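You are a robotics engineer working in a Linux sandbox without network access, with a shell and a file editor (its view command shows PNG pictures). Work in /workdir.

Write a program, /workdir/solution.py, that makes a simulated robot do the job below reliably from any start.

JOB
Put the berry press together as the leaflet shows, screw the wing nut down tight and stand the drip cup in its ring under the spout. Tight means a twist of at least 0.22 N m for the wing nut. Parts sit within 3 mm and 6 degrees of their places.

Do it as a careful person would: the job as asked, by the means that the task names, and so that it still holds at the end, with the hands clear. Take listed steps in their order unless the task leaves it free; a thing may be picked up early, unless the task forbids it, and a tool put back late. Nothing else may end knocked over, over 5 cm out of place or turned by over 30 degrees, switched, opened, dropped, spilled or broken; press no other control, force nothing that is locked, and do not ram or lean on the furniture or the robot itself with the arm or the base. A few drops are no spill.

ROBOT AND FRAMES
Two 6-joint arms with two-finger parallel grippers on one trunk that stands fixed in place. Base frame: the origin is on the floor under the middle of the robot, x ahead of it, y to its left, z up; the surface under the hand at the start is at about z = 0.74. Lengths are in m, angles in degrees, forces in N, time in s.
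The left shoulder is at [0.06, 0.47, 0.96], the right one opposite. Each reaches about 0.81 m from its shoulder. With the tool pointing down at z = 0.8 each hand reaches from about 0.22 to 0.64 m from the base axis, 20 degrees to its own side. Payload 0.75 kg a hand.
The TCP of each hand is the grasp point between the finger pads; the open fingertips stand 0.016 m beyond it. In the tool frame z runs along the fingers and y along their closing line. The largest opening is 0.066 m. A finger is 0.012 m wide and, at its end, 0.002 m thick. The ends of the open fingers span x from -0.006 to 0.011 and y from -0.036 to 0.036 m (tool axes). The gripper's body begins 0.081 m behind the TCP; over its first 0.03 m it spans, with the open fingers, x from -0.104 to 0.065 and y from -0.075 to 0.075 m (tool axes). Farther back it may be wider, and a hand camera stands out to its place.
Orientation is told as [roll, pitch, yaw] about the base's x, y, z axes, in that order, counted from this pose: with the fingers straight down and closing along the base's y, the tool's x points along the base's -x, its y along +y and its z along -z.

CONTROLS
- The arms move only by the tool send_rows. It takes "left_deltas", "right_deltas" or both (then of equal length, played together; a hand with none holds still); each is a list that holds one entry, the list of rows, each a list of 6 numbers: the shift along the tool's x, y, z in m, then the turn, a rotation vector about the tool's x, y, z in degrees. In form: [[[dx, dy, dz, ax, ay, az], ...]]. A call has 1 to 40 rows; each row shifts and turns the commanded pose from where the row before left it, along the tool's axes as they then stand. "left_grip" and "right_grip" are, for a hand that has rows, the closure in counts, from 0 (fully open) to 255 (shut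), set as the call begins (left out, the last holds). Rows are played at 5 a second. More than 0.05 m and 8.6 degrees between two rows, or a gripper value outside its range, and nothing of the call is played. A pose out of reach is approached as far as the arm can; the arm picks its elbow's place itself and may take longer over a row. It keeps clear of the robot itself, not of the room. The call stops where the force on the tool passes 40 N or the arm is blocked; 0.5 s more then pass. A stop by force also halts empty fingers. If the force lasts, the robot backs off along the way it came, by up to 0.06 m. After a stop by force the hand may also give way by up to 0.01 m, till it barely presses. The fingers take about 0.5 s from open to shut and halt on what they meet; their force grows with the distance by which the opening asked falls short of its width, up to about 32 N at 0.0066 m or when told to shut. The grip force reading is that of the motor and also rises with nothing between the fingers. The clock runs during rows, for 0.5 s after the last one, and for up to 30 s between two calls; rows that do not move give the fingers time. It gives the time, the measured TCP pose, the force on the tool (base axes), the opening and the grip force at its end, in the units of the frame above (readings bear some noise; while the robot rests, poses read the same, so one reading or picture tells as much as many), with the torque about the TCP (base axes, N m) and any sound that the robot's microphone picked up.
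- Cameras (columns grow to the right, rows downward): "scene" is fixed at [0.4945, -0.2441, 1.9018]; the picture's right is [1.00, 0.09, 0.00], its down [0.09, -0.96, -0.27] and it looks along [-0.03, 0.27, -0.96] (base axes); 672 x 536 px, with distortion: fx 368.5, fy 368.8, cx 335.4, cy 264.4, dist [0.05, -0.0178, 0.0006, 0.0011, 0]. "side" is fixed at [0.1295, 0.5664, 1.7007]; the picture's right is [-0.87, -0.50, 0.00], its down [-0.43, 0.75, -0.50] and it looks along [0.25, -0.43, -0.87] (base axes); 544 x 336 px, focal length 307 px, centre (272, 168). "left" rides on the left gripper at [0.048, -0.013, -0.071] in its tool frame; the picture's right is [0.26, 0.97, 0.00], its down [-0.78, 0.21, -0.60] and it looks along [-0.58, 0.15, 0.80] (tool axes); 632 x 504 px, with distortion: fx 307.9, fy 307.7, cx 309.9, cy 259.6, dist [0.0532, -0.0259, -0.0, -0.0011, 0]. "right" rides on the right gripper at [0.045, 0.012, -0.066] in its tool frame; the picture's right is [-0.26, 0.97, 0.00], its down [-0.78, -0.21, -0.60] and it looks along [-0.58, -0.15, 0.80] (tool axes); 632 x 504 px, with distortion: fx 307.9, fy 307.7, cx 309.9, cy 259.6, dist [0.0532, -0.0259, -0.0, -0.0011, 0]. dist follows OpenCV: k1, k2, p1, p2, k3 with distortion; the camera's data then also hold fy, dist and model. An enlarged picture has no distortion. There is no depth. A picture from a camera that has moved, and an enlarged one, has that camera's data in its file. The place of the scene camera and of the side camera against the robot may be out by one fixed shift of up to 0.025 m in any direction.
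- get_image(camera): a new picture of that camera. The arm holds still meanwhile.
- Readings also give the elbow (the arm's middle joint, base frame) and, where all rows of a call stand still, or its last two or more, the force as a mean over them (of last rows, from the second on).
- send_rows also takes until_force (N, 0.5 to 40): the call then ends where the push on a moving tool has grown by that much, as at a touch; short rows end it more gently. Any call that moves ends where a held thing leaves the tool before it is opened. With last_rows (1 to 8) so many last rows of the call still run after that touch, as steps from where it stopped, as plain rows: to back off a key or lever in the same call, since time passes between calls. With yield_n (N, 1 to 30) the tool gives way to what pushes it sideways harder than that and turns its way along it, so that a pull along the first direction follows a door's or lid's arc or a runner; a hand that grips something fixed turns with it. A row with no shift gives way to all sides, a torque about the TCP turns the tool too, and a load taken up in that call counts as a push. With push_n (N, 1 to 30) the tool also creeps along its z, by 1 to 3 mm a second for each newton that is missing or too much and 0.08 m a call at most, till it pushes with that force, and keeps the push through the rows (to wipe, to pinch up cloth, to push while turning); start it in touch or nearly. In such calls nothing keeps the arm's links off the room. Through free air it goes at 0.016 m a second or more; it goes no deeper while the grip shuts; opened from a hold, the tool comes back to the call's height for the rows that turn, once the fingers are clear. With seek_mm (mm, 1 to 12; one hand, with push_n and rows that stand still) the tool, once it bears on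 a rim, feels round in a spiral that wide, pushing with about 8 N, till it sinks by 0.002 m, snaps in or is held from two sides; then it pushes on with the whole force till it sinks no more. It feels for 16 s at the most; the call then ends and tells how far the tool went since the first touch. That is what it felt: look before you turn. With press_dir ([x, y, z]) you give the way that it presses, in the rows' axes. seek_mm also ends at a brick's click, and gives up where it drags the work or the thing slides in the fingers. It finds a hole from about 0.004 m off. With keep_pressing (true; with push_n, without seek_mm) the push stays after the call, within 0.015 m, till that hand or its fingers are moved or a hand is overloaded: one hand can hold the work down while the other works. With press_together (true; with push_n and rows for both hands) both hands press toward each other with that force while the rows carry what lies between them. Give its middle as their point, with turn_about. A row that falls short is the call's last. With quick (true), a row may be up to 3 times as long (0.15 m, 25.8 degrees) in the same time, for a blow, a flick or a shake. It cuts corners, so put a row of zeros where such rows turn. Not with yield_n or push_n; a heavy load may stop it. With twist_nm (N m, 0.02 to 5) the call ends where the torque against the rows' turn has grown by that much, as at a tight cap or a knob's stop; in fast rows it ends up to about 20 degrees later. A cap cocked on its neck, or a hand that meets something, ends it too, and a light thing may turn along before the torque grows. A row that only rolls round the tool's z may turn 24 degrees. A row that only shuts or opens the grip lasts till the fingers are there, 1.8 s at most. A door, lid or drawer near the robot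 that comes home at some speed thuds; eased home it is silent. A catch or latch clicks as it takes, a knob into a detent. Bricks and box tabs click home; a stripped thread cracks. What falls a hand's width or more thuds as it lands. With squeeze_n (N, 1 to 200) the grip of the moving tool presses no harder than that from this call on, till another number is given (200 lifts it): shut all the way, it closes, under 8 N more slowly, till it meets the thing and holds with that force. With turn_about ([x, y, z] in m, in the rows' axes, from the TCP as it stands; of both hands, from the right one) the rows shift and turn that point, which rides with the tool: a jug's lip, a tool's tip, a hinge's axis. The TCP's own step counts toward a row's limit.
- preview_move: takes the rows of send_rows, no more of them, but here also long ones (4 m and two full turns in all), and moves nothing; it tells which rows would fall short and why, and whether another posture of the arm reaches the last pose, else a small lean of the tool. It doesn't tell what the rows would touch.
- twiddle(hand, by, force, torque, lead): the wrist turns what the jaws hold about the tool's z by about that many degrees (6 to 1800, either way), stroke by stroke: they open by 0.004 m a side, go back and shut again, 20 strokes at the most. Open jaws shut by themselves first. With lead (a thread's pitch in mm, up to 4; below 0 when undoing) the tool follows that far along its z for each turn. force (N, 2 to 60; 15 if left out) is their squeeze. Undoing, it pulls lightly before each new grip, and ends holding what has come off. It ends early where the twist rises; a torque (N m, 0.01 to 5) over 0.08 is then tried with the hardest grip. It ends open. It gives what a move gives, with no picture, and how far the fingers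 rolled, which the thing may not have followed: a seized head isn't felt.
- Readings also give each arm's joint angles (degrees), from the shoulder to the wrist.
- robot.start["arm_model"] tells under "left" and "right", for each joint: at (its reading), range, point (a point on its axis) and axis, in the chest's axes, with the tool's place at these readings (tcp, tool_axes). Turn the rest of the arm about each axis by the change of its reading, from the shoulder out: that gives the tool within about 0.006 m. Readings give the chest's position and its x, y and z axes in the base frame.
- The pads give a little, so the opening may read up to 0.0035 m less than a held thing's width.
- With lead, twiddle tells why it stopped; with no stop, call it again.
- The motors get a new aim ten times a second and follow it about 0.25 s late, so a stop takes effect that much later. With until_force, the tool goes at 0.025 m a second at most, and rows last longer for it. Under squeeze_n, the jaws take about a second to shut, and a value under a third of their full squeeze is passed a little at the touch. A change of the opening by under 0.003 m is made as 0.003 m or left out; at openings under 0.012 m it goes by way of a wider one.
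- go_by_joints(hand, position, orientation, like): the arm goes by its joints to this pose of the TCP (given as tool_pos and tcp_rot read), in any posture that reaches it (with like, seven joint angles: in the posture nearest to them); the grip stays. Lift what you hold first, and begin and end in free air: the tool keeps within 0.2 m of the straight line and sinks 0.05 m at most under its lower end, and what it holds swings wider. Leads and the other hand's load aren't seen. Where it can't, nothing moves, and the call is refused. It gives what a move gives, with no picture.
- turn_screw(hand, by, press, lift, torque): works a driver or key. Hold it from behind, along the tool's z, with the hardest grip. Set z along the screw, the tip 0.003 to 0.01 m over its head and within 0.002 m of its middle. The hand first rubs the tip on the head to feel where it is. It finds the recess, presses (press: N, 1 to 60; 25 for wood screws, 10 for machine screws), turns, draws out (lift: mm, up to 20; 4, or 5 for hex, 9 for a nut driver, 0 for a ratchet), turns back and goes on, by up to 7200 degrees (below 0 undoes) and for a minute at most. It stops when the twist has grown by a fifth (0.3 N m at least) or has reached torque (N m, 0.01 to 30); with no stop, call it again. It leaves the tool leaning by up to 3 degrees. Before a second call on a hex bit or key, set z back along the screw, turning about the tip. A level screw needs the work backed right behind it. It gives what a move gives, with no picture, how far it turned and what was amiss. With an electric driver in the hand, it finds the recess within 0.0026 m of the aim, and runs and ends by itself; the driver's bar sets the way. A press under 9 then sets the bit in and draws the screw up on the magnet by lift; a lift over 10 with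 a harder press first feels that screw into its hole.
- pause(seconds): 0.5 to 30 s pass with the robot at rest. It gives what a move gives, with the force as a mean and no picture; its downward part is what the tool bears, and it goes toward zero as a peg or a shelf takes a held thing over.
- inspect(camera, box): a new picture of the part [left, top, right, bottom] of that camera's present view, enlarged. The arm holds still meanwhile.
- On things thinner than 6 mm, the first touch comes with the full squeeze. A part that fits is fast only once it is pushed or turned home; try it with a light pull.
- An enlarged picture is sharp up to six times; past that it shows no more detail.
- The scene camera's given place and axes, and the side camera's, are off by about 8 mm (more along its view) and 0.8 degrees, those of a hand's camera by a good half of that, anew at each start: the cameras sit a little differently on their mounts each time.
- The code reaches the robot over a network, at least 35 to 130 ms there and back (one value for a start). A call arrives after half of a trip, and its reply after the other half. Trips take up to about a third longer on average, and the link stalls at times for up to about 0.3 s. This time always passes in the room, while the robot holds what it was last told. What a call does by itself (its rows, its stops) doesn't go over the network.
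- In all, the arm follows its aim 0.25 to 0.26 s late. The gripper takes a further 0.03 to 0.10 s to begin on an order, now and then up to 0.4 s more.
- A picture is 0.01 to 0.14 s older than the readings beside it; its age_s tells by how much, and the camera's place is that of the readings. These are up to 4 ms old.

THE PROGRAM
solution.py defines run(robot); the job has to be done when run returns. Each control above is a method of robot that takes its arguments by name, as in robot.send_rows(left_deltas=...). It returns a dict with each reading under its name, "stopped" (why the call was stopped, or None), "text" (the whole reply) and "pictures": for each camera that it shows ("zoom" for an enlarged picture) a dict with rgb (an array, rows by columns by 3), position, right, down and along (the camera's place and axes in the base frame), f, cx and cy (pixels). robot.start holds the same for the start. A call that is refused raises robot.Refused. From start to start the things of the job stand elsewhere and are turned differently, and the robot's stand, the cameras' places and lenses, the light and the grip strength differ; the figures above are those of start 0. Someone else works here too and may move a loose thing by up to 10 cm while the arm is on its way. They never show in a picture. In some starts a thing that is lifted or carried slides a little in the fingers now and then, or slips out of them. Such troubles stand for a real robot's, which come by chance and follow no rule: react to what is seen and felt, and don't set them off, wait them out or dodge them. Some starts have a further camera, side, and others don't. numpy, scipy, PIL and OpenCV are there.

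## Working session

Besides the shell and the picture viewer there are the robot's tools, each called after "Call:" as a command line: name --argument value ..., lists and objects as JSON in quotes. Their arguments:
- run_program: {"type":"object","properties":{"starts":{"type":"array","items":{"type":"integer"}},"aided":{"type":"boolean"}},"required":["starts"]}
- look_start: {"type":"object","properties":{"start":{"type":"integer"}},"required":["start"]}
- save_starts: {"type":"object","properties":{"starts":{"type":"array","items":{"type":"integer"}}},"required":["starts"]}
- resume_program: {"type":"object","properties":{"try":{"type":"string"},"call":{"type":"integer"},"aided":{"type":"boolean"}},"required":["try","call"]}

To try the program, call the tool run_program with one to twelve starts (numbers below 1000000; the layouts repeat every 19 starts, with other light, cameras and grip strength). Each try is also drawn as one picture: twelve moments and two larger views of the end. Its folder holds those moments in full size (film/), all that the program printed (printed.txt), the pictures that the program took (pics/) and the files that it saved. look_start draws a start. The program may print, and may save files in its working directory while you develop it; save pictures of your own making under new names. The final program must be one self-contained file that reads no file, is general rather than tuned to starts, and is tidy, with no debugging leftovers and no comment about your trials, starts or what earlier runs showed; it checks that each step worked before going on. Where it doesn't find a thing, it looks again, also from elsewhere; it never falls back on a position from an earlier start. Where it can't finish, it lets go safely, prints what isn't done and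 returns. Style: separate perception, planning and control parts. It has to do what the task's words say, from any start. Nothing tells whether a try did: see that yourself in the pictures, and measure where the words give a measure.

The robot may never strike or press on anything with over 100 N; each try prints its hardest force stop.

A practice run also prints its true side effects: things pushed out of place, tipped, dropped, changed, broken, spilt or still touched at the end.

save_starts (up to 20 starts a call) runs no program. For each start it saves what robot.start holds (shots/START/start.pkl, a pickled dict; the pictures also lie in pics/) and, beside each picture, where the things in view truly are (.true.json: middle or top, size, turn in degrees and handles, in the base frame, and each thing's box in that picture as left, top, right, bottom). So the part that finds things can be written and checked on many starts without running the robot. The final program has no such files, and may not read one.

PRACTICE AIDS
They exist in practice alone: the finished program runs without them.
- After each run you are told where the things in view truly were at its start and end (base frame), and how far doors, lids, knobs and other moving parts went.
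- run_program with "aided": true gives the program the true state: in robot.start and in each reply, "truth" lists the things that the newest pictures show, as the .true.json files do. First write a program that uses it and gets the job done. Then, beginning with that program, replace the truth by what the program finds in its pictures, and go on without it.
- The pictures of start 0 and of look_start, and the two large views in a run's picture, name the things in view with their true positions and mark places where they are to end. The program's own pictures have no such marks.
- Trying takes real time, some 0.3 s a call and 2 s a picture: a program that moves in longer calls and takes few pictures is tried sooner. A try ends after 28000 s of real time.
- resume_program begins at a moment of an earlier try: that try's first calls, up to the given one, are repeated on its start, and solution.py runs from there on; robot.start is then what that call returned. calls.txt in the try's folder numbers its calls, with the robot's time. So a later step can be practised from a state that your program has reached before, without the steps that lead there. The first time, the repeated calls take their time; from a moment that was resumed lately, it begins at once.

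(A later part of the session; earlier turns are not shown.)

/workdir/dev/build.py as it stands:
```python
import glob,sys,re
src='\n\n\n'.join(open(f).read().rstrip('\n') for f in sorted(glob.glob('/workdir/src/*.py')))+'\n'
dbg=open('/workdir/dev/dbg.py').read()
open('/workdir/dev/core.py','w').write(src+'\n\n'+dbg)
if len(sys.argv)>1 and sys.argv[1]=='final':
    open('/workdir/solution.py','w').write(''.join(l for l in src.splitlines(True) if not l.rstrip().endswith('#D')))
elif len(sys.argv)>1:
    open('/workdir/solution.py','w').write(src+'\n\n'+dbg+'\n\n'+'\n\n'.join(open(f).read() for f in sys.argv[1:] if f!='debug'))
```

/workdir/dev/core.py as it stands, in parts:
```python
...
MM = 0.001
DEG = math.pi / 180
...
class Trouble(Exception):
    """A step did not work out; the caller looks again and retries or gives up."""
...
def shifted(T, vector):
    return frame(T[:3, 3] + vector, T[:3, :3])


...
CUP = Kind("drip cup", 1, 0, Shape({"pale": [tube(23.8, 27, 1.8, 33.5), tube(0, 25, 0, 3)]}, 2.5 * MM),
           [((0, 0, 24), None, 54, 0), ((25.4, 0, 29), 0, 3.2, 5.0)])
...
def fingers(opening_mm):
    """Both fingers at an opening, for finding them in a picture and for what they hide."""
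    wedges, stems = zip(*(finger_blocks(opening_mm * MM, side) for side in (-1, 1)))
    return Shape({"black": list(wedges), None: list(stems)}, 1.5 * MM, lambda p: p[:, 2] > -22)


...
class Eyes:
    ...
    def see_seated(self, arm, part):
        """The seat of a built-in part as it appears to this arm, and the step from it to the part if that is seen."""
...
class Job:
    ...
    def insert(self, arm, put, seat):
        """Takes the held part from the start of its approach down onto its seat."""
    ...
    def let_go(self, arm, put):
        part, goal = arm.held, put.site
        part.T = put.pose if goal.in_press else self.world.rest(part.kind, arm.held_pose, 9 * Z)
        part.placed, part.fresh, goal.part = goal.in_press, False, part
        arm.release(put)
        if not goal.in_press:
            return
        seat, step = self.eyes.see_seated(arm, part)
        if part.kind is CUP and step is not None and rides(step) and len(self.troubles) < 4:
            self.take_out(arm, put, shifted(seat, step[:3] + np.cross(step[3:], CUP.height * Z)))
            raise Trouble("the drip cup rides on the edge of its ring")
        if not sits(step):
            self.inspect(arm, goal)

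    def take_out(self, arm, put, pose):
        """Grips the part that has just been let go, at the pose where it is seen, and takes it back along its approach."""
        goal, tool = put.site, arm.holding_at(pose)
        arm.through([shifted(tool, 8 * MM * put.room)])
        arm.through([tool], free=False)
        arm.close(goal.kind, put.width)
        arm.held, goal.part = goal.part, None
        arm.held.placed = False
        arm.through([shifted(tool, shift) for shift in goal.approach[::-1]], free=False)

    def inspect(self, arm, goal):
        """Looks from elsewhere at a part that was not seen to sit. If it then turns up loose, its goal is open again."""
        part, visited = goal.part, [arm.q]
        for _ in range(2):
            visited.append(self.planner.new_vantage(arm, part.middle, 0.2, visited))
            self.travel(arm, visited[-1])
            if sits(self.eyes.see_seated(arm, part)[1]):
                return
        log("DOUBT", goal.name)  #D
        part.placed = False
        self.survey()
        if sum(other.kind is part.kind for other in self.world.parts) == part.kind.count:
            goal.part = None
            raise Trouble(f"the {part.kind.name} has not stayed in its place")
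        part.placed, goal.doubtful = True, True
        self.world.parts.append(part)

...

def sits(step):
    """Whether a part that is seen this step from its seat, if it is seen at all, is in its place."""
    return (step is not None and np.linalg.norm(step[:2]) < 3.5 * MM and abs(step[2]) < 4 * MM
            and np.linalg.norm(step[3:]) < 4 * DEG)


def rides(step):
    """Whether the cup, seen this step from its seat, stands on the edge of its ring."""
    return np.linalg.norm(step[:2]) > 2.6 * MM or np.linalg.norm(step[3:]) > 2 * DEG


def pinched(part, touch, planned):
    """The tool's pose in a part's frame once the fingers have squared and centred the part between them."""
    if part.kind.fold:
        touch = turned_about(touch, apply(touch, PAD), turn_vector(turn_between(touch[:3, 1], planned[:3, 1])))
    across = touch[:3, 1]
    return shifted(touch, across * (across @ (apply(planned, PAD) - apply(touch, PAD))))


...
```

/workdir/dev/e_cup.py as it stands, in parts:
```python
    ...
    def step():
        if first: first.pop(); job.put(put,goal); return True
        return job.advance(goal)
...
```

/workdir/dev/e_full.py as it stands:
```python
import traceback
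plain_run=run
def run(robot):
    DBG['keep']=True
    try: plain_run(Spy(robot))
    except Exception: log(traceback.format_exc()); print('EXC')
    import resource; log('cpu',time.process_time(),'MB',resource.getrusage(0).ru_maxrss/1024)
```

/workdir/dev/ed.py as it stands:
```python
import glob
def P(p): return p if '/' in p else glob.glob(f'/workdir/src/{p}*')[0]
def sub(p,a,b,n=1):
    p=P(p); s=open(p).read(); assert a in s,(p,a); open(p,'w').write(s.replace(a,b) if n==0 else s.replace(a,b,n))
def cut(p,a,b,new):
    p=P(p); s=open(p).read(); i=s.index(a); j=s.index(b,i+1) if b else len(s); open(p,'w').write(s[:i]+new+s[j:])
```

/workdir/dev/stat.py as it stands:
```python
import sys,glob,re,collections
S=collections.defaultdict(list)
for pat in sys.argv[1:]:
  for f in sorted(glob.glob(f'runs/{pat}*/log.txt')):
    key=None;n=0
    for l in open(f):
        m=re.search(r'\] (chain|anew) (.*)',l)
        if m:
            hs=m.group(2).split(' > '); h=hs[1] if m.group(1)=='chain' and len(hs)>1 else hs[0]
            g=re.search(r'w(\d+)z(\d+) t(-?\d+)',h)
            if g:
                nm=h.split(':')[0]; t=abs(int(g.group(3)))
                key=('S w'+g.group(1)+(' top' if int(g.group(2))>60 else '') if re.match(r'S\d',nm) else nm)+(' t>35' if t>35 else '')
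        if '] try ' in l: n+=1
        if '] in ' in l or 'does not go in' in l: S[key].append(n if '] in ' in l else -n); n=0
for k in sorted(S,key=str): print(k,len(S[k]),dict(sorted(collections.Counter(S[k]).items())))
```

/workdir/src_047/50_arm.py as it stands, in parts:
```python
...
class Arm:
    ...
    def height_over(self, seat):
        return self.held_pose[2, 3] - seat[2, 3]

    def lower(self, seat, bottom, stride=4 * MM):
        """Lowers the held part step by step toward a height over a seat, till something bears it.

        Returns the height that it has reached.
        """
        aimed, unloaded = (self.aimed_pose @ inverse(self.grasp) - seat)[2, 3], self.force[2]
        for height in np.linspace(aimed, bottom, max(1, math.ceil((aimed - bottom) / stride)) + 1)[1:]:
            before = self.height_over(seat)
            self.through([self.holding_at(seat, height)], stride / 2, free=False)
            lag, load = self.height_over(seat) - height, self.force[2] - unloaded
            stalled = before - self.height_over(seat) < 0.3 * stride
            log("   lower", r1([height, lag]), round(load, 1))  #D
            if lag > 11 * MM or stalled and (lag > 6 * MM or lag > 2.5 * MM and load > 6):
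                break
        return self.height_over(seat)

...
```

Call:
run_program --starts '[52,53,56,57,58]'

```text
start 52: the program ran to its end; ended at 1508 s after 745 calls; force stops 0; side effects: none; picture: runs/048_start52/film.png
truly, at the start (base frame, m): sieve disc middle [0.367, -0.231, 0.759], turned 93.0 degrees; basket stave middle [0.464, 0.347, 0.787], turned 53.0 degrees; basket stave middle [0.344, 0.323, 0.787], turned -5.0 degrees; basket stave middle [0.391, 0.616, 0.779], turned -78.0 degrees; basket stave middle [0.64, 0.156, 0.779], turned -115.0 degrees; basket stave middle [0.302, 0.578, 0.779], turned -87.0 degrees; basket stave middle [0.588, 0.252, 0.779], turned 133.0 degrees; basket stave middle [0.289, 0.226, 0.779], turned 61.0 degrees; basket stave middle [0.634, 0.261, 0.779], turned -178.0 degrees; steel hoop middle [0.521, 0.501, 0.76], turned 114.0 degrees; press plate middle [0.348, -0.402, 0.77], turned -120.0 degrees; spacer block middle [0.619, 0.016, 0.745], turned -88.0 degrees; spacer block middle [0.502, -0.393, 0.745], turned -81.0 degrees; thrust washer middle [0.458, -0.31, 0.76], turned -90.0 degrees; drip cup middle [0.363, -0.131, 0.765], turned -27.0 degrees; wing nut middle [0.573, -0.188, 0.76], turned 0.0 degrees
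truly, at the end (base frame, m): sieve disc middle [0.438, 0.119, 0.825], turned -27.0 degrees; basket stave middle [0.399, 0.159, 0.853], turned 135.0 degrees; basket stave middle [0.493, 0.12, 0.853], turned -180.0 degrees; basket stave middle [0.477, 0.081, 0.853], turned 135.0 degrees; basket stave middle [0.477, 0.159, 0.853], turned -135.0 degrees; basket stave middle [0.399, 0.081, 0.853], turned 45.0 degrees; basket stave middle [0.383, 0.12, 0.853], turned 0.0 degrees; basket stave middle [0.438, 0.175, 0.853], turned -90.0 degrees; basket stave middle [0.438, 0.065, 0.853], turned -90.0 degrees; steel hoop middle [0.438, 0.121, 0.881], turned 90.0 degrees; press plate middle [0.437, 0.12, 0.866], turned 82.0 degrees; spacer block middle [0.437, 0.12, 0.912], turned -77.0 degrees; spacer block middle [0.439, 0.12, 0.901], turned -158.0 degrees; thrust washer middle [0.437, 0.12, 0.922], turned -153.0 degrees; drip cup middle [0.437, -0.012, 0.775], turned -57.0 degrees; wing nut middle [0.438, 0.12, 0.938], turned 36.0 degrees
thrust washer: the thrust washer does not go all the way down
The press is together, the nut is tight, the cup is in its ring.

start 53: the program ran to its end; ended at 1686 s after 885 calls; force stops 0; side effects: none; picture: runs/048_start53/film.png
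truly, at the start (base frame, m): sieve disc middle [0.383, -0.361, 0.759], turned 75.0 degrees; basket stave middle [0.359, 0.1, 0.787], turned 69.0 degrees; basket stave middle [0.299, 0.148, 0.787], turned 132.0 degrees; basket stave middle [0.29, 0.197, 0.787], turned -171.0 degrees; basket stave middle [0.532, 0.389, 0.779], turned 50.0 degrees; basket stave middle [0.421, 0.333, 0.787], turned 95.0 degrees; basket stave middle [0.291, 0.388, 0.779], turned 105.0 degrees; basket stave middle [0.593, 0.045, 0.779], turned 35.0 degrees; basket stave middle [0.64, -0.057, 0.779], turned 27.0 degrees; steel hoop middle [0.555, 0.189, 0.762], turned 1.0 degrees; press plate middle [0.369, -0.54, 0.778], turned -83.0 degrees; spacer block middle [0.49, -0.591, 0.745], turned 88.0 degrees; spacer block middle [0.544, -0.315, 0.753], turned -132.0 degrees; thrust washer middle [0.458, -0.51, 0.76], turned -90.0 degrees; drip cup middle [0.596, -0.534, 0.765], turned -67.0 degrees; wing nut middle [0.578, -0.429, 0.76], turned 15.0 degrees
truly, at the end (base frame, m): sieve disc middle [0.438, -0.081, 0.825], turned -135.0 degrees; basket stave middle [0.438, -0.135, 0.853], turned 90.0 degrees; basket stave middle [0.477, -0.119, 0.853], turned 135.0 degrees; basket stave middle [0.493, -0.08, 0.853], turned -180.0 degrees; basket stave middle [0.383, -0.08, 0.853], turned 180.0 degrees; basket stave middle [0.477, -0.041, 0.853], turned -135.0 degrees; basket stave middle [0.438, -0.025, 0.853], turned -90.0 degrees; basket stave middle [0.399, -0.119, 0.853], turned 45.0 degrees; basket stave middle [0.399, -0.041, 0.853], turned 135.0 degrees; steel hoop middle [0.439, -0.08, 0.881], turned -89.0 degrees; press plate middle [0.439, -0.08, 0.866], turned 168.0 degrees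; spacer block middle [0.439, -0.08, 0.912], turned 18.0 degrees; spacer block middle [0.439, -0.079, 0.901], turned 77.0 degrees; thrust washer middle [0.438, -0.08, 0.922], turned -76.0 degrees; drip cup middle [0.437, -0.213, 0.775], turned -106.0 degrees; wing nut middle [0.438, -0.08, 0.938], turned 33.0 degrees
drip cup: the drip cup rides on the edge of its ring
The press is together, the nut is tight, the cup is in its ring.

start 56: the program ran to its end; ended at 1498 s after 800 calls; force stops 0; side effects: none; picture: runs/048_start56/film.png
truly, at the start (base frame, m): sieve disc middle [0.337, -0.263, 0.759], turned -6.0 degrees; basket stave middle [0.296, 0.047, 0.779], turned -147.0 degrees; basket stave middle [0.293, 0.274, 0.787], turned 2.0 degrees; basket stave middle [0.344, 0.286, 0.787], turned 68.0 degrees; basket stave middle [0.291, 0.439, 0.787], turned 171.0 degrees; basket stave middle [0.359, 0.496, 0.779], turned 143.0 degrees; basket stave middle [0.42, 0.221, 0.787], turned 72.0 degrees; basket stave middle [0.289, 0.508, 0.779], turned 88.0 degrees; basket stave middle [0.301, 0.154, 0.779], turned -46.0 degrees; steel hoop middle [0.593, 0.341, 0.759], turned 48.0 degrees; press plate middle [0.334, -0.372, 0.778], turned -89.0 degrees; spacer block middle [0.342, -0.497, 0.745], turned -143.0 degrees; spacer block middle [0.443, -0.317, 0.753], turned -89.0 degrees; thrust washer middle [0.445, -0.395, 0.76], turned -89.0 degrees; drip cup middle [0.468, -0.555, 0.757], turned 167.0 degrees; wing nut middle [0.759, -0.33, 0.752], turned -126.0 degrees
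truly, at the end (base frame, m): sieve disc middle [0.438, 0.02, 0.825], turned 151.0 degrees; basket stave middle [0.477, -0.019, 0.853], turned 135.0 degrees; basket stave middle [0.438, 0.075, 0.853], turned -90.0 degrees; basket stave middle [0.399, -0.019, 0.853], turned -134.0 degrees; basket stave middle [0.383, 0.02, 0.853], turned 180.0 degrees; basket stave middle [0.477, 0.059, 0.853], turned -135.0 degrees; basket stave middle [0.399, 0.059, 0.853], turned 135.0 degrees; basket stave middle [0.493, 0.02, 0.853], turned -180.0 degrees; basket stave middle [0.438, -0.035, 0.853], turned -90.0 degrees; steel hoop middle [0.438, 0.019, 0.881], turned -90.0 degrees; press plate middle [0.438, 0.021, 0.866], turned 130.0 degrees; spacer block middle [0.437, 0.02, 0.912], turned 82.0 degrees; spacer block middle [0.438, 0.02, 0.901], turned 122.0 degrees; thrust washer middle [0.438, 0.02, 0.922], turned 151.0 degrees; drip cup middle [0.437, -0.113, 0.775], turned -54.0 degrees; wing nut middle [0.438, 0.02, 0.938], turned -147.0 degrees
drip cup: the drip cup rides on the edge of its ring
The press is together, the nut is tight, the cup is in its ring.

start 57: the program ran to its end; ended at 1551 s after 800 calls; force stops 0; side effects: none; picture: runs/048_start57/film.png
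truly, at the start (base frame, m): sieve disc middle [0.364, -0.259, 0.759], turned -87.0 degrees; basket stave middle [0.496, 0.483, 0.779], turned 95.0 degrees; basket stave middle [0.304, 0.435, 0.787], turned 130.0 degrees; basket stave middle [0.443, 0.487, 0.779], turned -163.0 degrees; basket stave middle [0.264, 0.124, 0.747], turned -60.0 degrees; basket stave middle [0.289, 0.254, 0.787], turned -168.0 degrees; basket stave middle [0.577, 0.146, 0.779], turned -1.0 degrees; basket stave middle [0.475, 0.157, 0.779], turned 58.0 degrees; basket stave middle [0.433, 0.202, 0.787], turned 66.0 degrees; steel hoop middle [0.481, 0.342, 0.761], turned -77.0 degrees; press plate middle [0.371, -0.382, 0.778], turned -87.0 degrees; spacer block middle [0.597, -0.09, 0.745], turned 79.0 degrees; spacer block middle [0.63, -0.207, 0.752], turned -165.0 degrees; thrust washer middle [0.482, -0.401, 0.76], turned -87.0 degrees; drip cup middle [0.391, -0.511, 0.757], turned -129.0 degrees; wing nut middle [0.521, -0.326, 0.76], turned -168.0 degrees
truly, at the end (base frame, m): sieve disc middle [0.438, 0.019, 0.825], turned 123.0 degrees; basket stave middle [0.493, 0.02, 0.853], turned 180.0 degrees; basket stave middle [0.438, -0.035, 0.853], turned -90.0 degrees; basket stave middle [0.399, 0.059, 0.853], turned 135.0 degrees; basket stave middle [0.383, 0.02, 0.853], turned 180.0 degrees; basket stave middle [0.477, 0.059, 0.853], turned 45.0 degrees; basket stave middle [0.438, 0.075, 0.853], turned 90.0 degrees; basket stave middle [0.399, -0.019, 0.853], turned 45.0 degrees; basket stave middle [0.477, -0.019, 0.853], turned -45.0 degrees; steel hoop middle [0.439, 0.02, 0.881], turned 88.0 degrees; press plate middle [0.438, 0.02, 0.866], turned 123.0 degrees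; spacer block middle [0.438, 0.02, 0.912], turned 80.0 degrees; spacer block middle [0.438, 0.02, 0.901], turned -136.0 degrees; thrust washer middle [0.437, 0.02, 0.922], turned 121.0 degrees; drip cup middle [0.437, -0.114, 0.775], turned 171.0 degrees; wing nut middle [0.438, 0.02, 0.938], turned 1.0 degrees
tightening: the fingertips ride up on the wing nut
The press is together, the nut is tight, the cup is in its ring.

start 58: the program ran to its end; ended at 1461 s after 746 calls; force stops 0; side effects: none; picture: runs/048_start58/film.png
truly, at the start (base frame, m): sieve disc middle [0.343, -0.251, 0.759], turned -104.0 degrees; basket stave middle [0.32, 0.48, 0.779], turned 42.0 degrees; basket stave middle [0.291, 0.097, 0.779], turned 89.0 degrees; basket stave middle [0.467, 0.532, 0.779], turned -52.0 degrees; basket stave middle [0.391, 0.504, 0.779], turned -2.0 degrees; basket stave middle [0.307, 0.316, 0.787], turned 68.0 degrees; basket stave middle [0.611, 0.075, 0.779], turned 47.0 degrees; basket stave middle [0.28, 0.055, 0.779], turned 136.0 degrees; basket stave middle [0.588, 0.141, 0.779], turned -142.0 degrees; steel hoop middle [0.58, 0.3, 0.762], turned -119.0 degrees; press plate middle [0.424, -0.549, 0.77], turned -166.0 degrees; spacer block middle [0.482, -0.209, 0.753], turned -72.0 degrees; spacer block middle [0.726, -0.386, 0.745], turned -131.0 degrees; thrust washer middle [0.458, -0.4, 0.76], turned -94.0 degrees; drip cup middle [0.497, -0.306, 0.765], turned 27.0 degrees; wing nut middle [0.672, -0.198, 0.752], turned -135.0 degrees
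truly, at the end (base frame, m): sieve disc middle [0.439, 0.02, 0.825], turned 107.0 degrees; basket stave middle [0.399, 0.059, 0.853], turned 135.0 degrees; basket stave middle [0.438, -0.035, 0.853], turned 90.0 degrees; basket stave middle [0.399, -0.019, 0.853], turned 45.0 degrees; basket stave middle [0.438, 0.075, 0.853], turned 90.0 degrees; basket stave middle [0.493, 0.02, 0.853], turned -180.0 degrees; basket stave middle [0.383, 0.02, 0.853], turned 0.0 degrees; basket stave middle [0.477, -0.019, 0.853], turned 135.0 degrees; basket stave middle [0.477, 0.059, 0.853], turned -135.0 degrees; steel hoop middle [0.438, 0.019, 0.881], turned 88.0 degrees; press plate middle [0.439, 0.02, 0.866], turned 76.0 degrees; spacer block middle [0.438, 0.019, 0.901], turned -179.0 degrees; spacer block middle [0.438, 0.021, 0.912], turned -91.0 degrees; thrust washer middle [0.438, 0.02, 0.922], turned 100.0 degrees; drip cup middle [0.439, -0.114, 0.775], turned 40.0 degrees; wing nut middle [0.438, 0.02, 0.938], turned -163.0 degrees
tightening: the fingertips ride up on the wing nut
The press is together, the nut is tight, the cup is in its ring.
```

```bash
cd /workdir; python3 dev/stat.py 048
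```

```text
S w14 34 {1: 27, 2: 7}
S w14 t>35 1 {1: 1}
S w32 t>35 1 {1: 1}
S w6 top 1 {1: 1}
S w6 top t>35 3 {1: 3}
drip  7 {1: 7}
hoop 5 {1: 5}
lower 4 {1: 2, 2: 1, 6: 1}
lower t>35 1 {1: 1}
press 4 {1: 3, 2: 1}
press t>35 1 {1: 1}
sieve 4 {1: 4}
sieve t>35 1 {3: 1}
thrus 4 {1: 3, 2: 1}
thrus t>35 2 {1: 2}
upper 4 {1: 4}
upper t>35 1 {1: 1}
wing  4 {1: 3, 2: 1}
wing  t>35 1 {1: 1}
```

```bash
cd /workdir; for s in 53 56; do echo == $s; sed -n '/##### drip cup/,$p' runs/048_start$s/log.txt | grep -E "chain|try|in |lower|down|seated|held|TROUBLE|anew" | cut -d' ' -f2- | cut -c1-150; done; echo == 52; sed -n '/##### thrust/,/##### wing/p' runs/048_start52/log.txt | cut -d' ' -f2- | cut -c1-150
```

```text
== 53
c747] chain at[59,-53]:r 0.3 w54z24 t-7 o66 > drip :r 0.5 w54z24 t-5 o66
c760] held 0.8 0.81 [-0.1, 0.1, -0.3]mm [-0.3, 0.3, 0.0]deg [0.13, 0.09, 0.1]
c760] anew spot[44,-42]:r 0.3 w54z20 t-5 o66
c764] held 0.8 0.81 [-0.0, 0.0, 0.0]mm [-0.1, -0.1, 0.0]deg [0.14, 0.11, 0.11]
c767] held 0.81 0.77 [0.2, 0.0, -0.2]mm [-0.0, 0.2, 0.0]deg [0.16, 0.12, 0.12]
c768]    lower [10.3, 0.1] 0.4
c769]    lower [6.5, 0.5] 0.7
c770]    lower [2.7, 0.5] 0.5
c771]    lower [-1.1, 2.3] 6.9
c772]    lower [-4.9, 4.1] 9.0
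c773]    lower [-8.7, 5.2] 12.5
c774]    lower [-12.6, 6.6] 12.3
c775]    lower [-16.4, 7.1] 15.9
c776]    lower [-20.2, 10.6] 25.4
c776] down [-2.1, -3.7, -9.6]mm [-1.0, 0.3, -0.1]deg
c782] chain at[44,-42]:r 0.3 w54z24 t-7 o66 > drip :r 0.5 w54z24 t-5 o66
c795] held 0.81 0.81 [-0.3, 0.2, 0.4]mm [-0.4, -0.5, 0.0]deg [0.13, 0.1, 0.11]
c798] held 0.74 0.76 [-0.1, -0.1, -0.0]mm [0.2, -0.1, -0.0]deg [0.12, 0.1, 0.12]
c801] try 0 [-0.8, -0.9, 6.5]mm [-0.0, 0.3, -0.1]deg
c802]    lower [3.0, 1.5] 0.4
c803]    lower [0.0, 1.5] 0.4
c804]    lower [-3.0, 2.5] 0.1
c804] in 0 [-0.7, -2.6, -0.5]mm [-0.1, 0.1, 0.6]deg
c805]    lower [-3.0, 2.3] 1.5
c805] down [-0.6, -2.7, -0.7]mm [-0.2, 0.1, 0.6]deg
c808] seated 0.93 0.87 0.87 [1.6, 2.1, -1.3]mm [1.7, -1.0, 0.0]deg
c813] TROUBLE drip cup the drip cup rides on the edge of its ring
c814] held 0.82 0.81 [1.1, 0.3, 1.4]mm [-0.7, -1.6, 0.1]deg [0.13, 0.1, 0.11]
c818] held 0.83 0.8 [0.0, -0.1, -0.0]mm [0.2, 0.0, -0.0]deg [0.16, 0.12, 0.12]
c821] held 0.81 0.8 [-0.1, 0.0, 0.1]mm [-0.0, -0.1, 0.0]deg [0.16, 0.12, 0.12]
c822]    lower [10.2, -0.9] -0.2
c823]    lower [6.4, -0.5] 0.7
c824]    lower [2.6, -0.1] -0.1
c825]    lower [-1.2, 1.7] 5.8
c826]    lower [-5.0, 4.3] 9.2
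c827]    lower [-8.8, 4.3] 9.5
c828]    lower [-12.6, 5.0] 9.9
c829]    lower [-16.4, 5.2] 11.0
c830]    lower [-20.2, 8.4] 16.9
c830] down [0.0, -4.4, -11.8]mm [-1.2, 0.1, 0.5]deg
c856] chain at[43,-41]:r 0.3 w54z24 t-6 o66 > drip :r 0.5 w54z24 t-5 o66
c869] held 0.81 0.79 [-1.4, 0.1, 0.8]mm [-0.2, -0.9, 0.0]deg [0.13, 0.11, 0.11]
c872] held 0.78 0.79 [-0.1, -0.2, 0.1]mm [0.3, -0.0, -0.0]deg [0.11, 0.11, 0.11]
c875] try 0 [2.5, 0.3, 6.0]mm [0.1, -0.4, -0.0]deg
c876]    lower [3.0, -1.0] 0.0
c877]    lower [-0.0, -0.7] -0.9
c878]    lower [-3.0, 1.3] 3.3
c878] in 0 [1.4, -0.8, -1.7]mm [-0.4, -0.1, 0.0]deg
c879]    lower [-3.0, 1.2] 0.5
c879] down [1.2, -0.9, -1.8]mm [-0.4, 0.0, 0.0]deg
c882] seated 0.92 0.89 0.75 [-1.7, 0.3, -0.0]mm [0.2, 0.3, -0.0]deg
== 56
c702] chain at[47,-55]:r 0.5 w54z24 t-7 o66 > drip :r 0.5 w54z24 t-5 o66
c715] held 0.78 0.8 [0.0, 0.1, -0.3]mm [-0.3, 0.2, 0.0]deg [0.1, 0.09, 0.08]
c718] held 0.73 0.73 [0.2, -0.4, -0.0]mm [0.5, 0.2, -0.1]deg [0.09, 0.11, 0.09]
c721] try 0 [-1.3, -0.2, 7.3]mm [0.0, 0.3, 0.1]deg
c722]    lower [3.0, 0.3] 1.2
c723]    lower [-0.0, 0.8] 1.9
c724]    lower [-3.0, 2.6] 1.8
c724] in 0 [-1.6, -1.9, -0.4]mm [-0.3, 0.3, 0.3]deg
c725]    lower [-3.0, 2.4] 2.0
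c725] down [-1.6, -1.9, -0.6]mm [-0.3, 0.3, 0.3]deg
c728] seated 0.97 0.91 0.88 [2.3, 1.4, -1.0]mm [1.6, -1.5, 0.0]deg
c733] TROUBLE drip cup the drip cup rides on the edge of its ring
c734] held 0.79 0.82 [-0.5, -0.1, -0.7]mm [0.2, -2.0, -0.0]deg [0.09, 0.07, 0.07]
c738] held 0.79 0.81 [-0.0, -0.0, -0.0]mm [0.1, -0.0, 0.0]deg [0.09, 0.1, 0.09]
c741] held 0.82 0.81 [0.0, -0.1, -0.1]mm [0.0, 0.0, -0.0]deg [0.09, 0.1, 0.08]
c742]    lower [10.3, 0.1] -0.4
c743]    lower [6.4, -0.6] 0.0
c744]    lower [2.6, -0.1] 0.4
c745]    lower [-1.2, 2.5] 4.3
c746]    lower [-5.0, 5.9] 8.3
c746] down [0.1, -0.5, 0.9]mm [-0.2, 0.1, 0.4]deg
c771] chain at[55,-22]:r 0.5 w54z24 t-6 o66 > drip :r 0.5 w54z24 t-5 o66
c784] held 0.75 0.78 [-0.1, 0.2, -0.2]mm [-0.4, -0.2, 0.0]deg [0.11, 0.08, 0.08]
c787] held 0.69 0.73 [-0.0, -0.5, 0.2]mm [0.5, -0.0, -0.1]deg [0.08, 0.09, 0.08]
c790] try 0 [0.7, 0.4, 5.9]mm [0.1, -0.0, 0.1]deg
c791]    lower [3.0, -0.8] 0.6
c792]    lower [0.0, -0.2] 0.9
c793]    lower [-3.0, 2.3] 3.4
c793] in 0 [0.5, -0.8, -0.7]mm [0.0, 0.0, 0.1]deg
c794]    lower [-3.0, 2.2] 0.2
c794] down [0.5, -0.8, -0.8]mm [0.0, 0.0, 0.1]deg
c797] seated 0.96 0.94 0.79 [-1.4, 0.0, 0.1]mm [-0.0, -0.0, 0.0]deg
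== 52
c549] ##### thrust washer
c549] ===== at[45,-32]:r 0.6 w36z10 t45 o58 > thrus:r 1.1 w36z10 t45 o51
c552] see thrust washer 0.79 1.0 [0.8, 3.0, 3.6]mm [-0.2, 0.4, 0.0]deg
c552] chain at[45,-32]:r 0.6 w36z10 t45 o58 > thrus:r 0.9 w36z10 t45 o51
c555] see thrust washer 0.62 1.0 [-0.4, -0.4, -1.1]mm [0.1, 0.0, 0.0]deg
c558] at part [0.7, 1.0, 0.6]
c560] closed [34.8, 36.0]
c565] held 0.79 0.82 [-0.5, -0.1, 1.0]mm [0.5, 0.4, 0.5]deg [0.07, 0.1, 0.24]
c565] press 0.77 0.22 [3.1, 1.0, -0.8]mm [-0.0, -0.3, -0.1]deg [0.16, 0.18, 0.25]
c565] slip [-0.1, 0.5, 1.3]mm [-0.3, -0.6, 0.1]deg
c568] held 0.72 0.77 [0.1, 0.1, -0.1]mm [-0.1, 0.7, -0.1]deg [0.08, 0.1, 0.24]
c568] press 0.75 0.2 [3.0, 1.2, -0.8]mm [0.0, -0.3, 0.1]deg [0.16, 0.19, 0.25]
c571] try 0 [0.7, -1.4, 25.9]mm [-0.7, -0.1, -0.1]deg
c572]    lower [25.4, -0.8] 5.3
c573]    lower [21.4, 1.7] 6.5
c574]    lower [17.4, 2.9] 6.7
c574] in 0 [-0.3, 1.5, 20.3]mm [0.5, -0.4, -0.2]deg
c575]    lower [10.7, 8.4] 4.4
c576]    lower [7.3, 11.2] 2.6
c576] down [0.2, 2.5, 18.4]mm [1.2, -0.4, -0.1]deg
c577] TROUBLE thrust washer the thrust washer does not go all the way down
c578] held 0.76 0.79 [-1.1, 0.1, -2.9]mm [-0.1, -17.1, -0.3]deg [0.06, 0.1, 0.3]
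c582] held 0.8 0.84 [-0.4, -0.0, 0.5]mm [-0.1, 0.4, -0.2]deg [0.08, 0.16, 0.26]
c582] press 0.72 0.15 [1.8, 2.3, -0.1]mm [0.3, -0.1, -0.2]deg [0.31, 0.31, 0.59]
c582] slip [0.1, -0.1, 0.5]mm [-0.4, 0.2, 0.0]deg
c585] held 0.82 0.85 [-0.1, -0.0, 0.2]mm [0.0, 0.2, 0.1]deg [0.08, 0.15, 0.25]
c585] press 0.75 0.14 [1.4, 2.0, -0.5]mm [0.1, -0.1, -0.1]deg [0.22, 0.22, 0.38]
c588] try 0 [0.5, -0.5, 28.1]mm [-0.3, 0.0, -0.1]deg
c589]    lower [26.4, -2.3] -0.9
c590]    lower [23.4, -1.2] -0.9
c591]    lower [20.4, 0.3] -0.4
c592]    lower [17.4, 0.6] 0.0
c592] in 0 [-0.4, 0.0, 18.0]mm [0.4, 0.1, -0.1]deg
c593]    lower [10.7, 1.6] -0.7
c594]    lower [4.0, 1.2] -0.1
c595]    lower [0.5, -0.4] 0.8
c596]    lower [-3.0, 2.6] 2.1
c596] down [0.2, 0.7, -0.4]mm [0.7, 0.2, -0.3]deg
c600] press 0.77 0.2 [1.5, 0.7, -0.5]mm [0.1, -0.1, -0.2]deg [0.21, 0.31, 0.4]
c600] seated 0.87 0.85 0.56 [-0.8, -0.3, 0.5]mm [0.7, -0.2, 0.0]deg
c600] ##### wing nut
```

```bash
cd /workdir; for s in 57 58; do echo == $s; grep -E "  draw|TROUBLE|\] nut" runs/048_start$s/log.txt | cut -d' ' -f2- | cut -c1-120 | awk '/TROUBLE/{for(i=NR-12;i<NR;i++)print a[i]; print} {a[NR]=$0} END{print "...";for(i=NR-8;i<=NR;i++)print a[i]}'; done; for s in 52 53 56; do grep -E "  draw" runs/048_start$s/log.txt | tail -2 | cut -d' ' -f2- ; done
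```

```text
== 57
c692]   draw -56 420 [37.2, 12.2] twist 0.0 [9.6, -11.0, 2.2] [7.1, 4.5, 1.0]
c693]   draw -65 430 [36.2, 12.2] twist 0.01 [10.9, -11.8, 2.5] [7.5, 5.1, 1.0]
c694]   draw -73 438 [35.4, 12.0] twist 0.03 [11.2, -10.4, 3.2] [8.6, 6.3, 0.8]
c695]   draw -92 457 [40.2, 11.8] twist -0.09 [9.2, -11.1, 2.5] [3.4, 1.7, 0.6]
c696]   draw -102 469 [38.9, 11.9] twist -0.07 [10.0, -11.2, 0.7] [2.9, 1.0, 0.7]
c697]   draw -111 479 [37.5, 11.8] twist -0.09 [9.4, -12.1, 1.8] [3.3, 0.9, 0.9]
c698]   draw -122 490 [36.1, 11.5] twist -0.11 [9.4, -11.0, 1.5] [3.5, 1.5, 1.0]
c699]   draw -130 498 [35.3, 11.6] twist -0.05 [10.7, -12.5, 1.2] [5.2, 1.3, 1.5]
c700]   draw -139 508 [34.8, 12.3] twist 0.04 [12.5, -14.1, 1.6] [6.3, 1.3, 2.9]
c701]   draw -148 516 [35.8, 14.0] twist 0.12 [13.3, -16.4, 1.1] [6.7, 0.1, 5.7]
c702]   draw -154 523 [36.7, 15.3] twist 0.13 [13.2, -16.7, 1.3] [6.9, -2.3, 9.2]
c703]   draw -161 530 [38.4, 16.2] twist 0.22 [13.4, -19.2, 2.5] [5.7, -5.0, 13.1]
c705] TROUBLE tightening the fingertips ride up on the wing nut
...
c739]   draw 62 33 [35.8, 10.4] twist -0.19 [-6.1, 7.3, -1.3] [0.9, 1.1, 0.7]
c740]   draw 52 43 [36.4, 10.5] twist -0.19 [-6.8, 6.7, -0.8] [0.9, 1.6, 0.5]
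c741]   draw 41 54 [36.3, 11.7] twist -0.16 [-8.1, 7.2, -1.2] [1.2, 1.2, 1.3]
c742]   draw 31 65 [37.1, 11.5] twist -0.15 [-8.0, 7.8, -1.4] [2.0, 1.5, 1.2]
c743]   draw 26 70 [41.1, 10.5] twist -0.03 [-9.5, 10.9, -1.2] [4.7, 6.7, -0.2]
c744]   draw 23 74 [43.7, 9.9] twist 0.38 [-14.5, 19.1, 0.2] [8.0, 12.9, -1.7]
c745]   draw 22 75 [43.8, 10.0] twist 0.39 [-14.1, 19.5, 1.0] [11.1, 17.0, -2.7]
c746]   draw 21 76 [43.4, 10.0] twist 0.57 [-16.3, 23.1, 0.6] [14.0, 20.6, -3.9]
c749] nut 0.81 0.34 [0.4, -0.6, 186.2]mm [1.3, 2.8, 91.3]deg 1.6 [0.32, 0.17, 0.45] None
== 58
c637] nut 0.7 0.55 [1.7, 1.2, 192.5]mm [0.1, 0.4, 35.6]deg -54.2 [0.15, 0.13, 0.11] None
c639] nut 0.69 0.56 [1.7, 1.2, 190.6]mm [0.1, 0.4, 35.5]deg -54.3 [0.14, 0.1, 0.11] None
c641] nut 0.71 0.51 [1.7, 1.2, 188.6]mm [0.1, 0.3, 34.9]deg -54.9 [0.14, 0.13, 0.1] None
c642]   draw -107 0 [30.2, 16.7] twist -0.06 [10.8, -10.7, 1.7] [7.8, 2.0, 3.9]
c643]   draw -114 6 [30.2, 16.6] twist -0.02 [12.3, -11.3, 2.0] [11.6, 3.6, 5.6]
c644]   draw -121 12 [29.7, 16.9] twist 0.01 [13.6, -12.2, 2.6] [15.3, 5.4, 7.7]
c645]   draw -128 18 [29.5, 16.6] twist 0.09 [15.6, -14.1, 2.9] [19.4, 6.4, 9.6]
c646]   draw -136 24 [29.3, 17.2] twist 0.18 [18.2, -16.8, 2.4] [23.4, 7.5, 12.4]
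c647]   draw -137 26 [29.4, 17.3] twist 0.22 [18.7, -17.8, 3.9] [26.9, 7.7, 15.1]
c648]   draw -140 28 [29.5, 17.4] twist 0.29 [21.3, -19.1, 5.8] [30.1, 8.5, 18.0]
c649]   draw -143 30 [29.7, 17.8] twist 0.28 [21.6, -18.7, 5.7] [33.2, 8.7, 21.1]
c650]   draw -146 33 [30.7, 18.7] twist 0.33 [22.8, -19.6, 6.9] [35.3, 8.7, 25.1]
c652] TROUBLE tightening the fingertips ride up on the wing nut
...
c685]   draw 89 19 [35.6, 9.4] twist -0.1 [-7.6, 7.7, -1.2] [-1.1, 0.0, -0.1]
c686]   draw 80 29 [35.7, 9.7] twist -0.12 [-8.0, 7.7, -1.3] [-1.6, -0.1, -0.3]
c687]   draw 68 41 [36.8, 10.5] twist -0.12 [-8.5, 8.9, -1.8] [-0.5, 0.4, 0.2]
c688]   draw 57 52 [35.5, 10.8] twist -0.15 [-8.5, 8.0, -1.8] [-0.7, -0.6, 0.4]
c689]   draw 47 63 [36.4, 10.7] twist -0.15 [-8.6, 9.1, -1.4] [-0.5, -0.1, 0.2]
c690]   draw 40 70 [44.8, 8.0] twist 0.04 [-10.8, 13.9, -1.2] [4.8, 6.9, -2.9]
c691]   draw 37 74 [47.1, 8.9] twist 0.32 [-14.6, 18.4, -1.8] [7.8, 14.6, -3.8]
c692]   draw 36 75 [47.1, 8.9] twist 0.48 [-16.1, 21.5, -0.6] [11.4, 19.9, -5.2]
c695] nut 0.81 0.38 [-1.0, -1.0, 188.6]mm [0.2, 1.7, 106.8]deg 16.9 [0.27, 0.15, 0.38] None
c694]   draw -120 337 [33.6, 14.0] twist 0.4 [18.7, -15.1, 3.4] [17.7, 3.8, 11.3]
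c695]   draw -122 339 [33.3, 14.0] twist 0.44 [20.3, -15.1, 3.4] [20.1, 3.6, 13.1]
c721]   draw -127 378 [36.2, 10.3] twist 0.35 [5.0, -12.6, 15.7] [39.6, -30.2, 14.4]
c722]   draw -128 380 [36.1, 10.4] twist 0.43 [4.9, -15.2, 16.7] [43.5, -33.8, 15.3]
c676]   draw -128 292 [35.0, 16.3] twist 0.34 [19.9, -21.5, 1.4] [19.2, 5.1, 12.4]
c677]   draw -130 295 [35.0, 16.3] twist 0.45 [22.2, -23.8, 3.2] [20.6, 4.0, 15.3]
```

```bash
cd /workdir; export OMP_NUM_THREADS=1; cat > /tmp/e.py <<'E'
import sys; sys.path.insert(0,'dev')
from ed import *
cut('60','''        if part.kind is CUP and step is not None and rides(step)''','    def take_out','''        if sits(part.kind, step):
            return
        if part.kind is CUP and step is not None and len(self.troubles) < 4:
            self.take_out(arm, put, shifted(seat, step[:3] + np.cross(step[3:], CUP.height * Z)))
            raise Trouble("the drip cup rides on the edge of its ring")
        self.inspect(arm, goal)

''')
sub('60','if sits(self.eyes.see_seated(arm, part)[1]):','if sits(part.kind, self.eyes.see_seated(arm, part)[1]):')
cut('60','def sits(step):','def pinched','''def sits(kind, step):
    """Whether a part that is seen this step from its seat, if it is seen at all, is in its place."""
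    return (step is not None and np.linalg.norm(step[:2]) < 3.5 * MM and abs(step[2]) < 4 * MM
            and np.linalg.norm(step[3:]) < (2.7 if kind is CUP else 4) * DEG)


''')
sub('50','''            stalled = before - self.height_over(seat) < 0.3 * stride
''','''            stalled = before - self.height_over(seat) < 0.3 * stride or self.held.kind is CUP
''')
sub('50','''        Returns the height that it has reached.
''','''        Returns the height that it has reached. The hand need not stall on the cup, which may slide in the fingers.
''')
E
python3 /tmp/e.py; python3 dev/build.py dev/e_full.py; grep -n "def lower" -A18 src/50_arm.py
```

```text
187:    def lower(self, seat, bottom, stride=4 * MM):
188-        """Lowers the held part step by step toward a height over a seat, till something bears it.
189-
190-        Returns the height that it has reached. The hand need not stall on the cup, which may slide in the fingers.
191-        """
192-        aimed, unloaded = (self.aimed_pose @ inverse(self.grasp) - seat)[2, 3], self.force[2]
193-        for height in np.linspace(aimed, bottom, max(1, math.ceil((aimed - bottom) / stride)) + 1)[1:]:
194-            before = self.height_over(seat)
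195-            self.through([self.holding_at(seat, height)], stride / 2, free=False)
196-            lag, load = self.height_over(seat) - height, self.force[2] - unloaded
197-            stalled = before - self.height_over(seat) < 0.3 * stride or self.held.kind is CUP
198-            log("   lower", r1([height, lag]), round(load, 1))  #D
199-            if lag > 11 * MM or stalled and (lag > 6 * MM or lag > 2.5 * MM and load > 6):
200-                break
201-        return self.height_over(seat)
202-
203-    def set_opening(self, opening):
204-        counts = int(np.clip(round(255 * (1 - opening / FULL_OPENING)), 0, 255))
205-        self._send([], 3, **{self.name + "_grip": counts})
```

```bash
cd /workdir; export OMP_NUM_THREADS=1; cat > /tmp/e.py <<'E'
import sys; sys.path.insert(0,'dev')
from ed import *
sub('50',''' < 0.3 * stride or self.held.kind is CUP
''',''' < 0.3 * stride
            sliding = self.held.kind is CUP and lag > 3.5 * MM and load > 7.5
''')
sub('50','if lag > 11 * MM or stalled and','if lag > 11 * MM or sliding or stalled and')
sub('50',' The hand need not stall on the cup, which may slide in the fingers.',' The lightly held cup may slide in the fingers rather than stall the hand.')
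E
python3 /tmp/e.py; python3 dev/build.py dev/e_full.py
```

```text
(no output)
```

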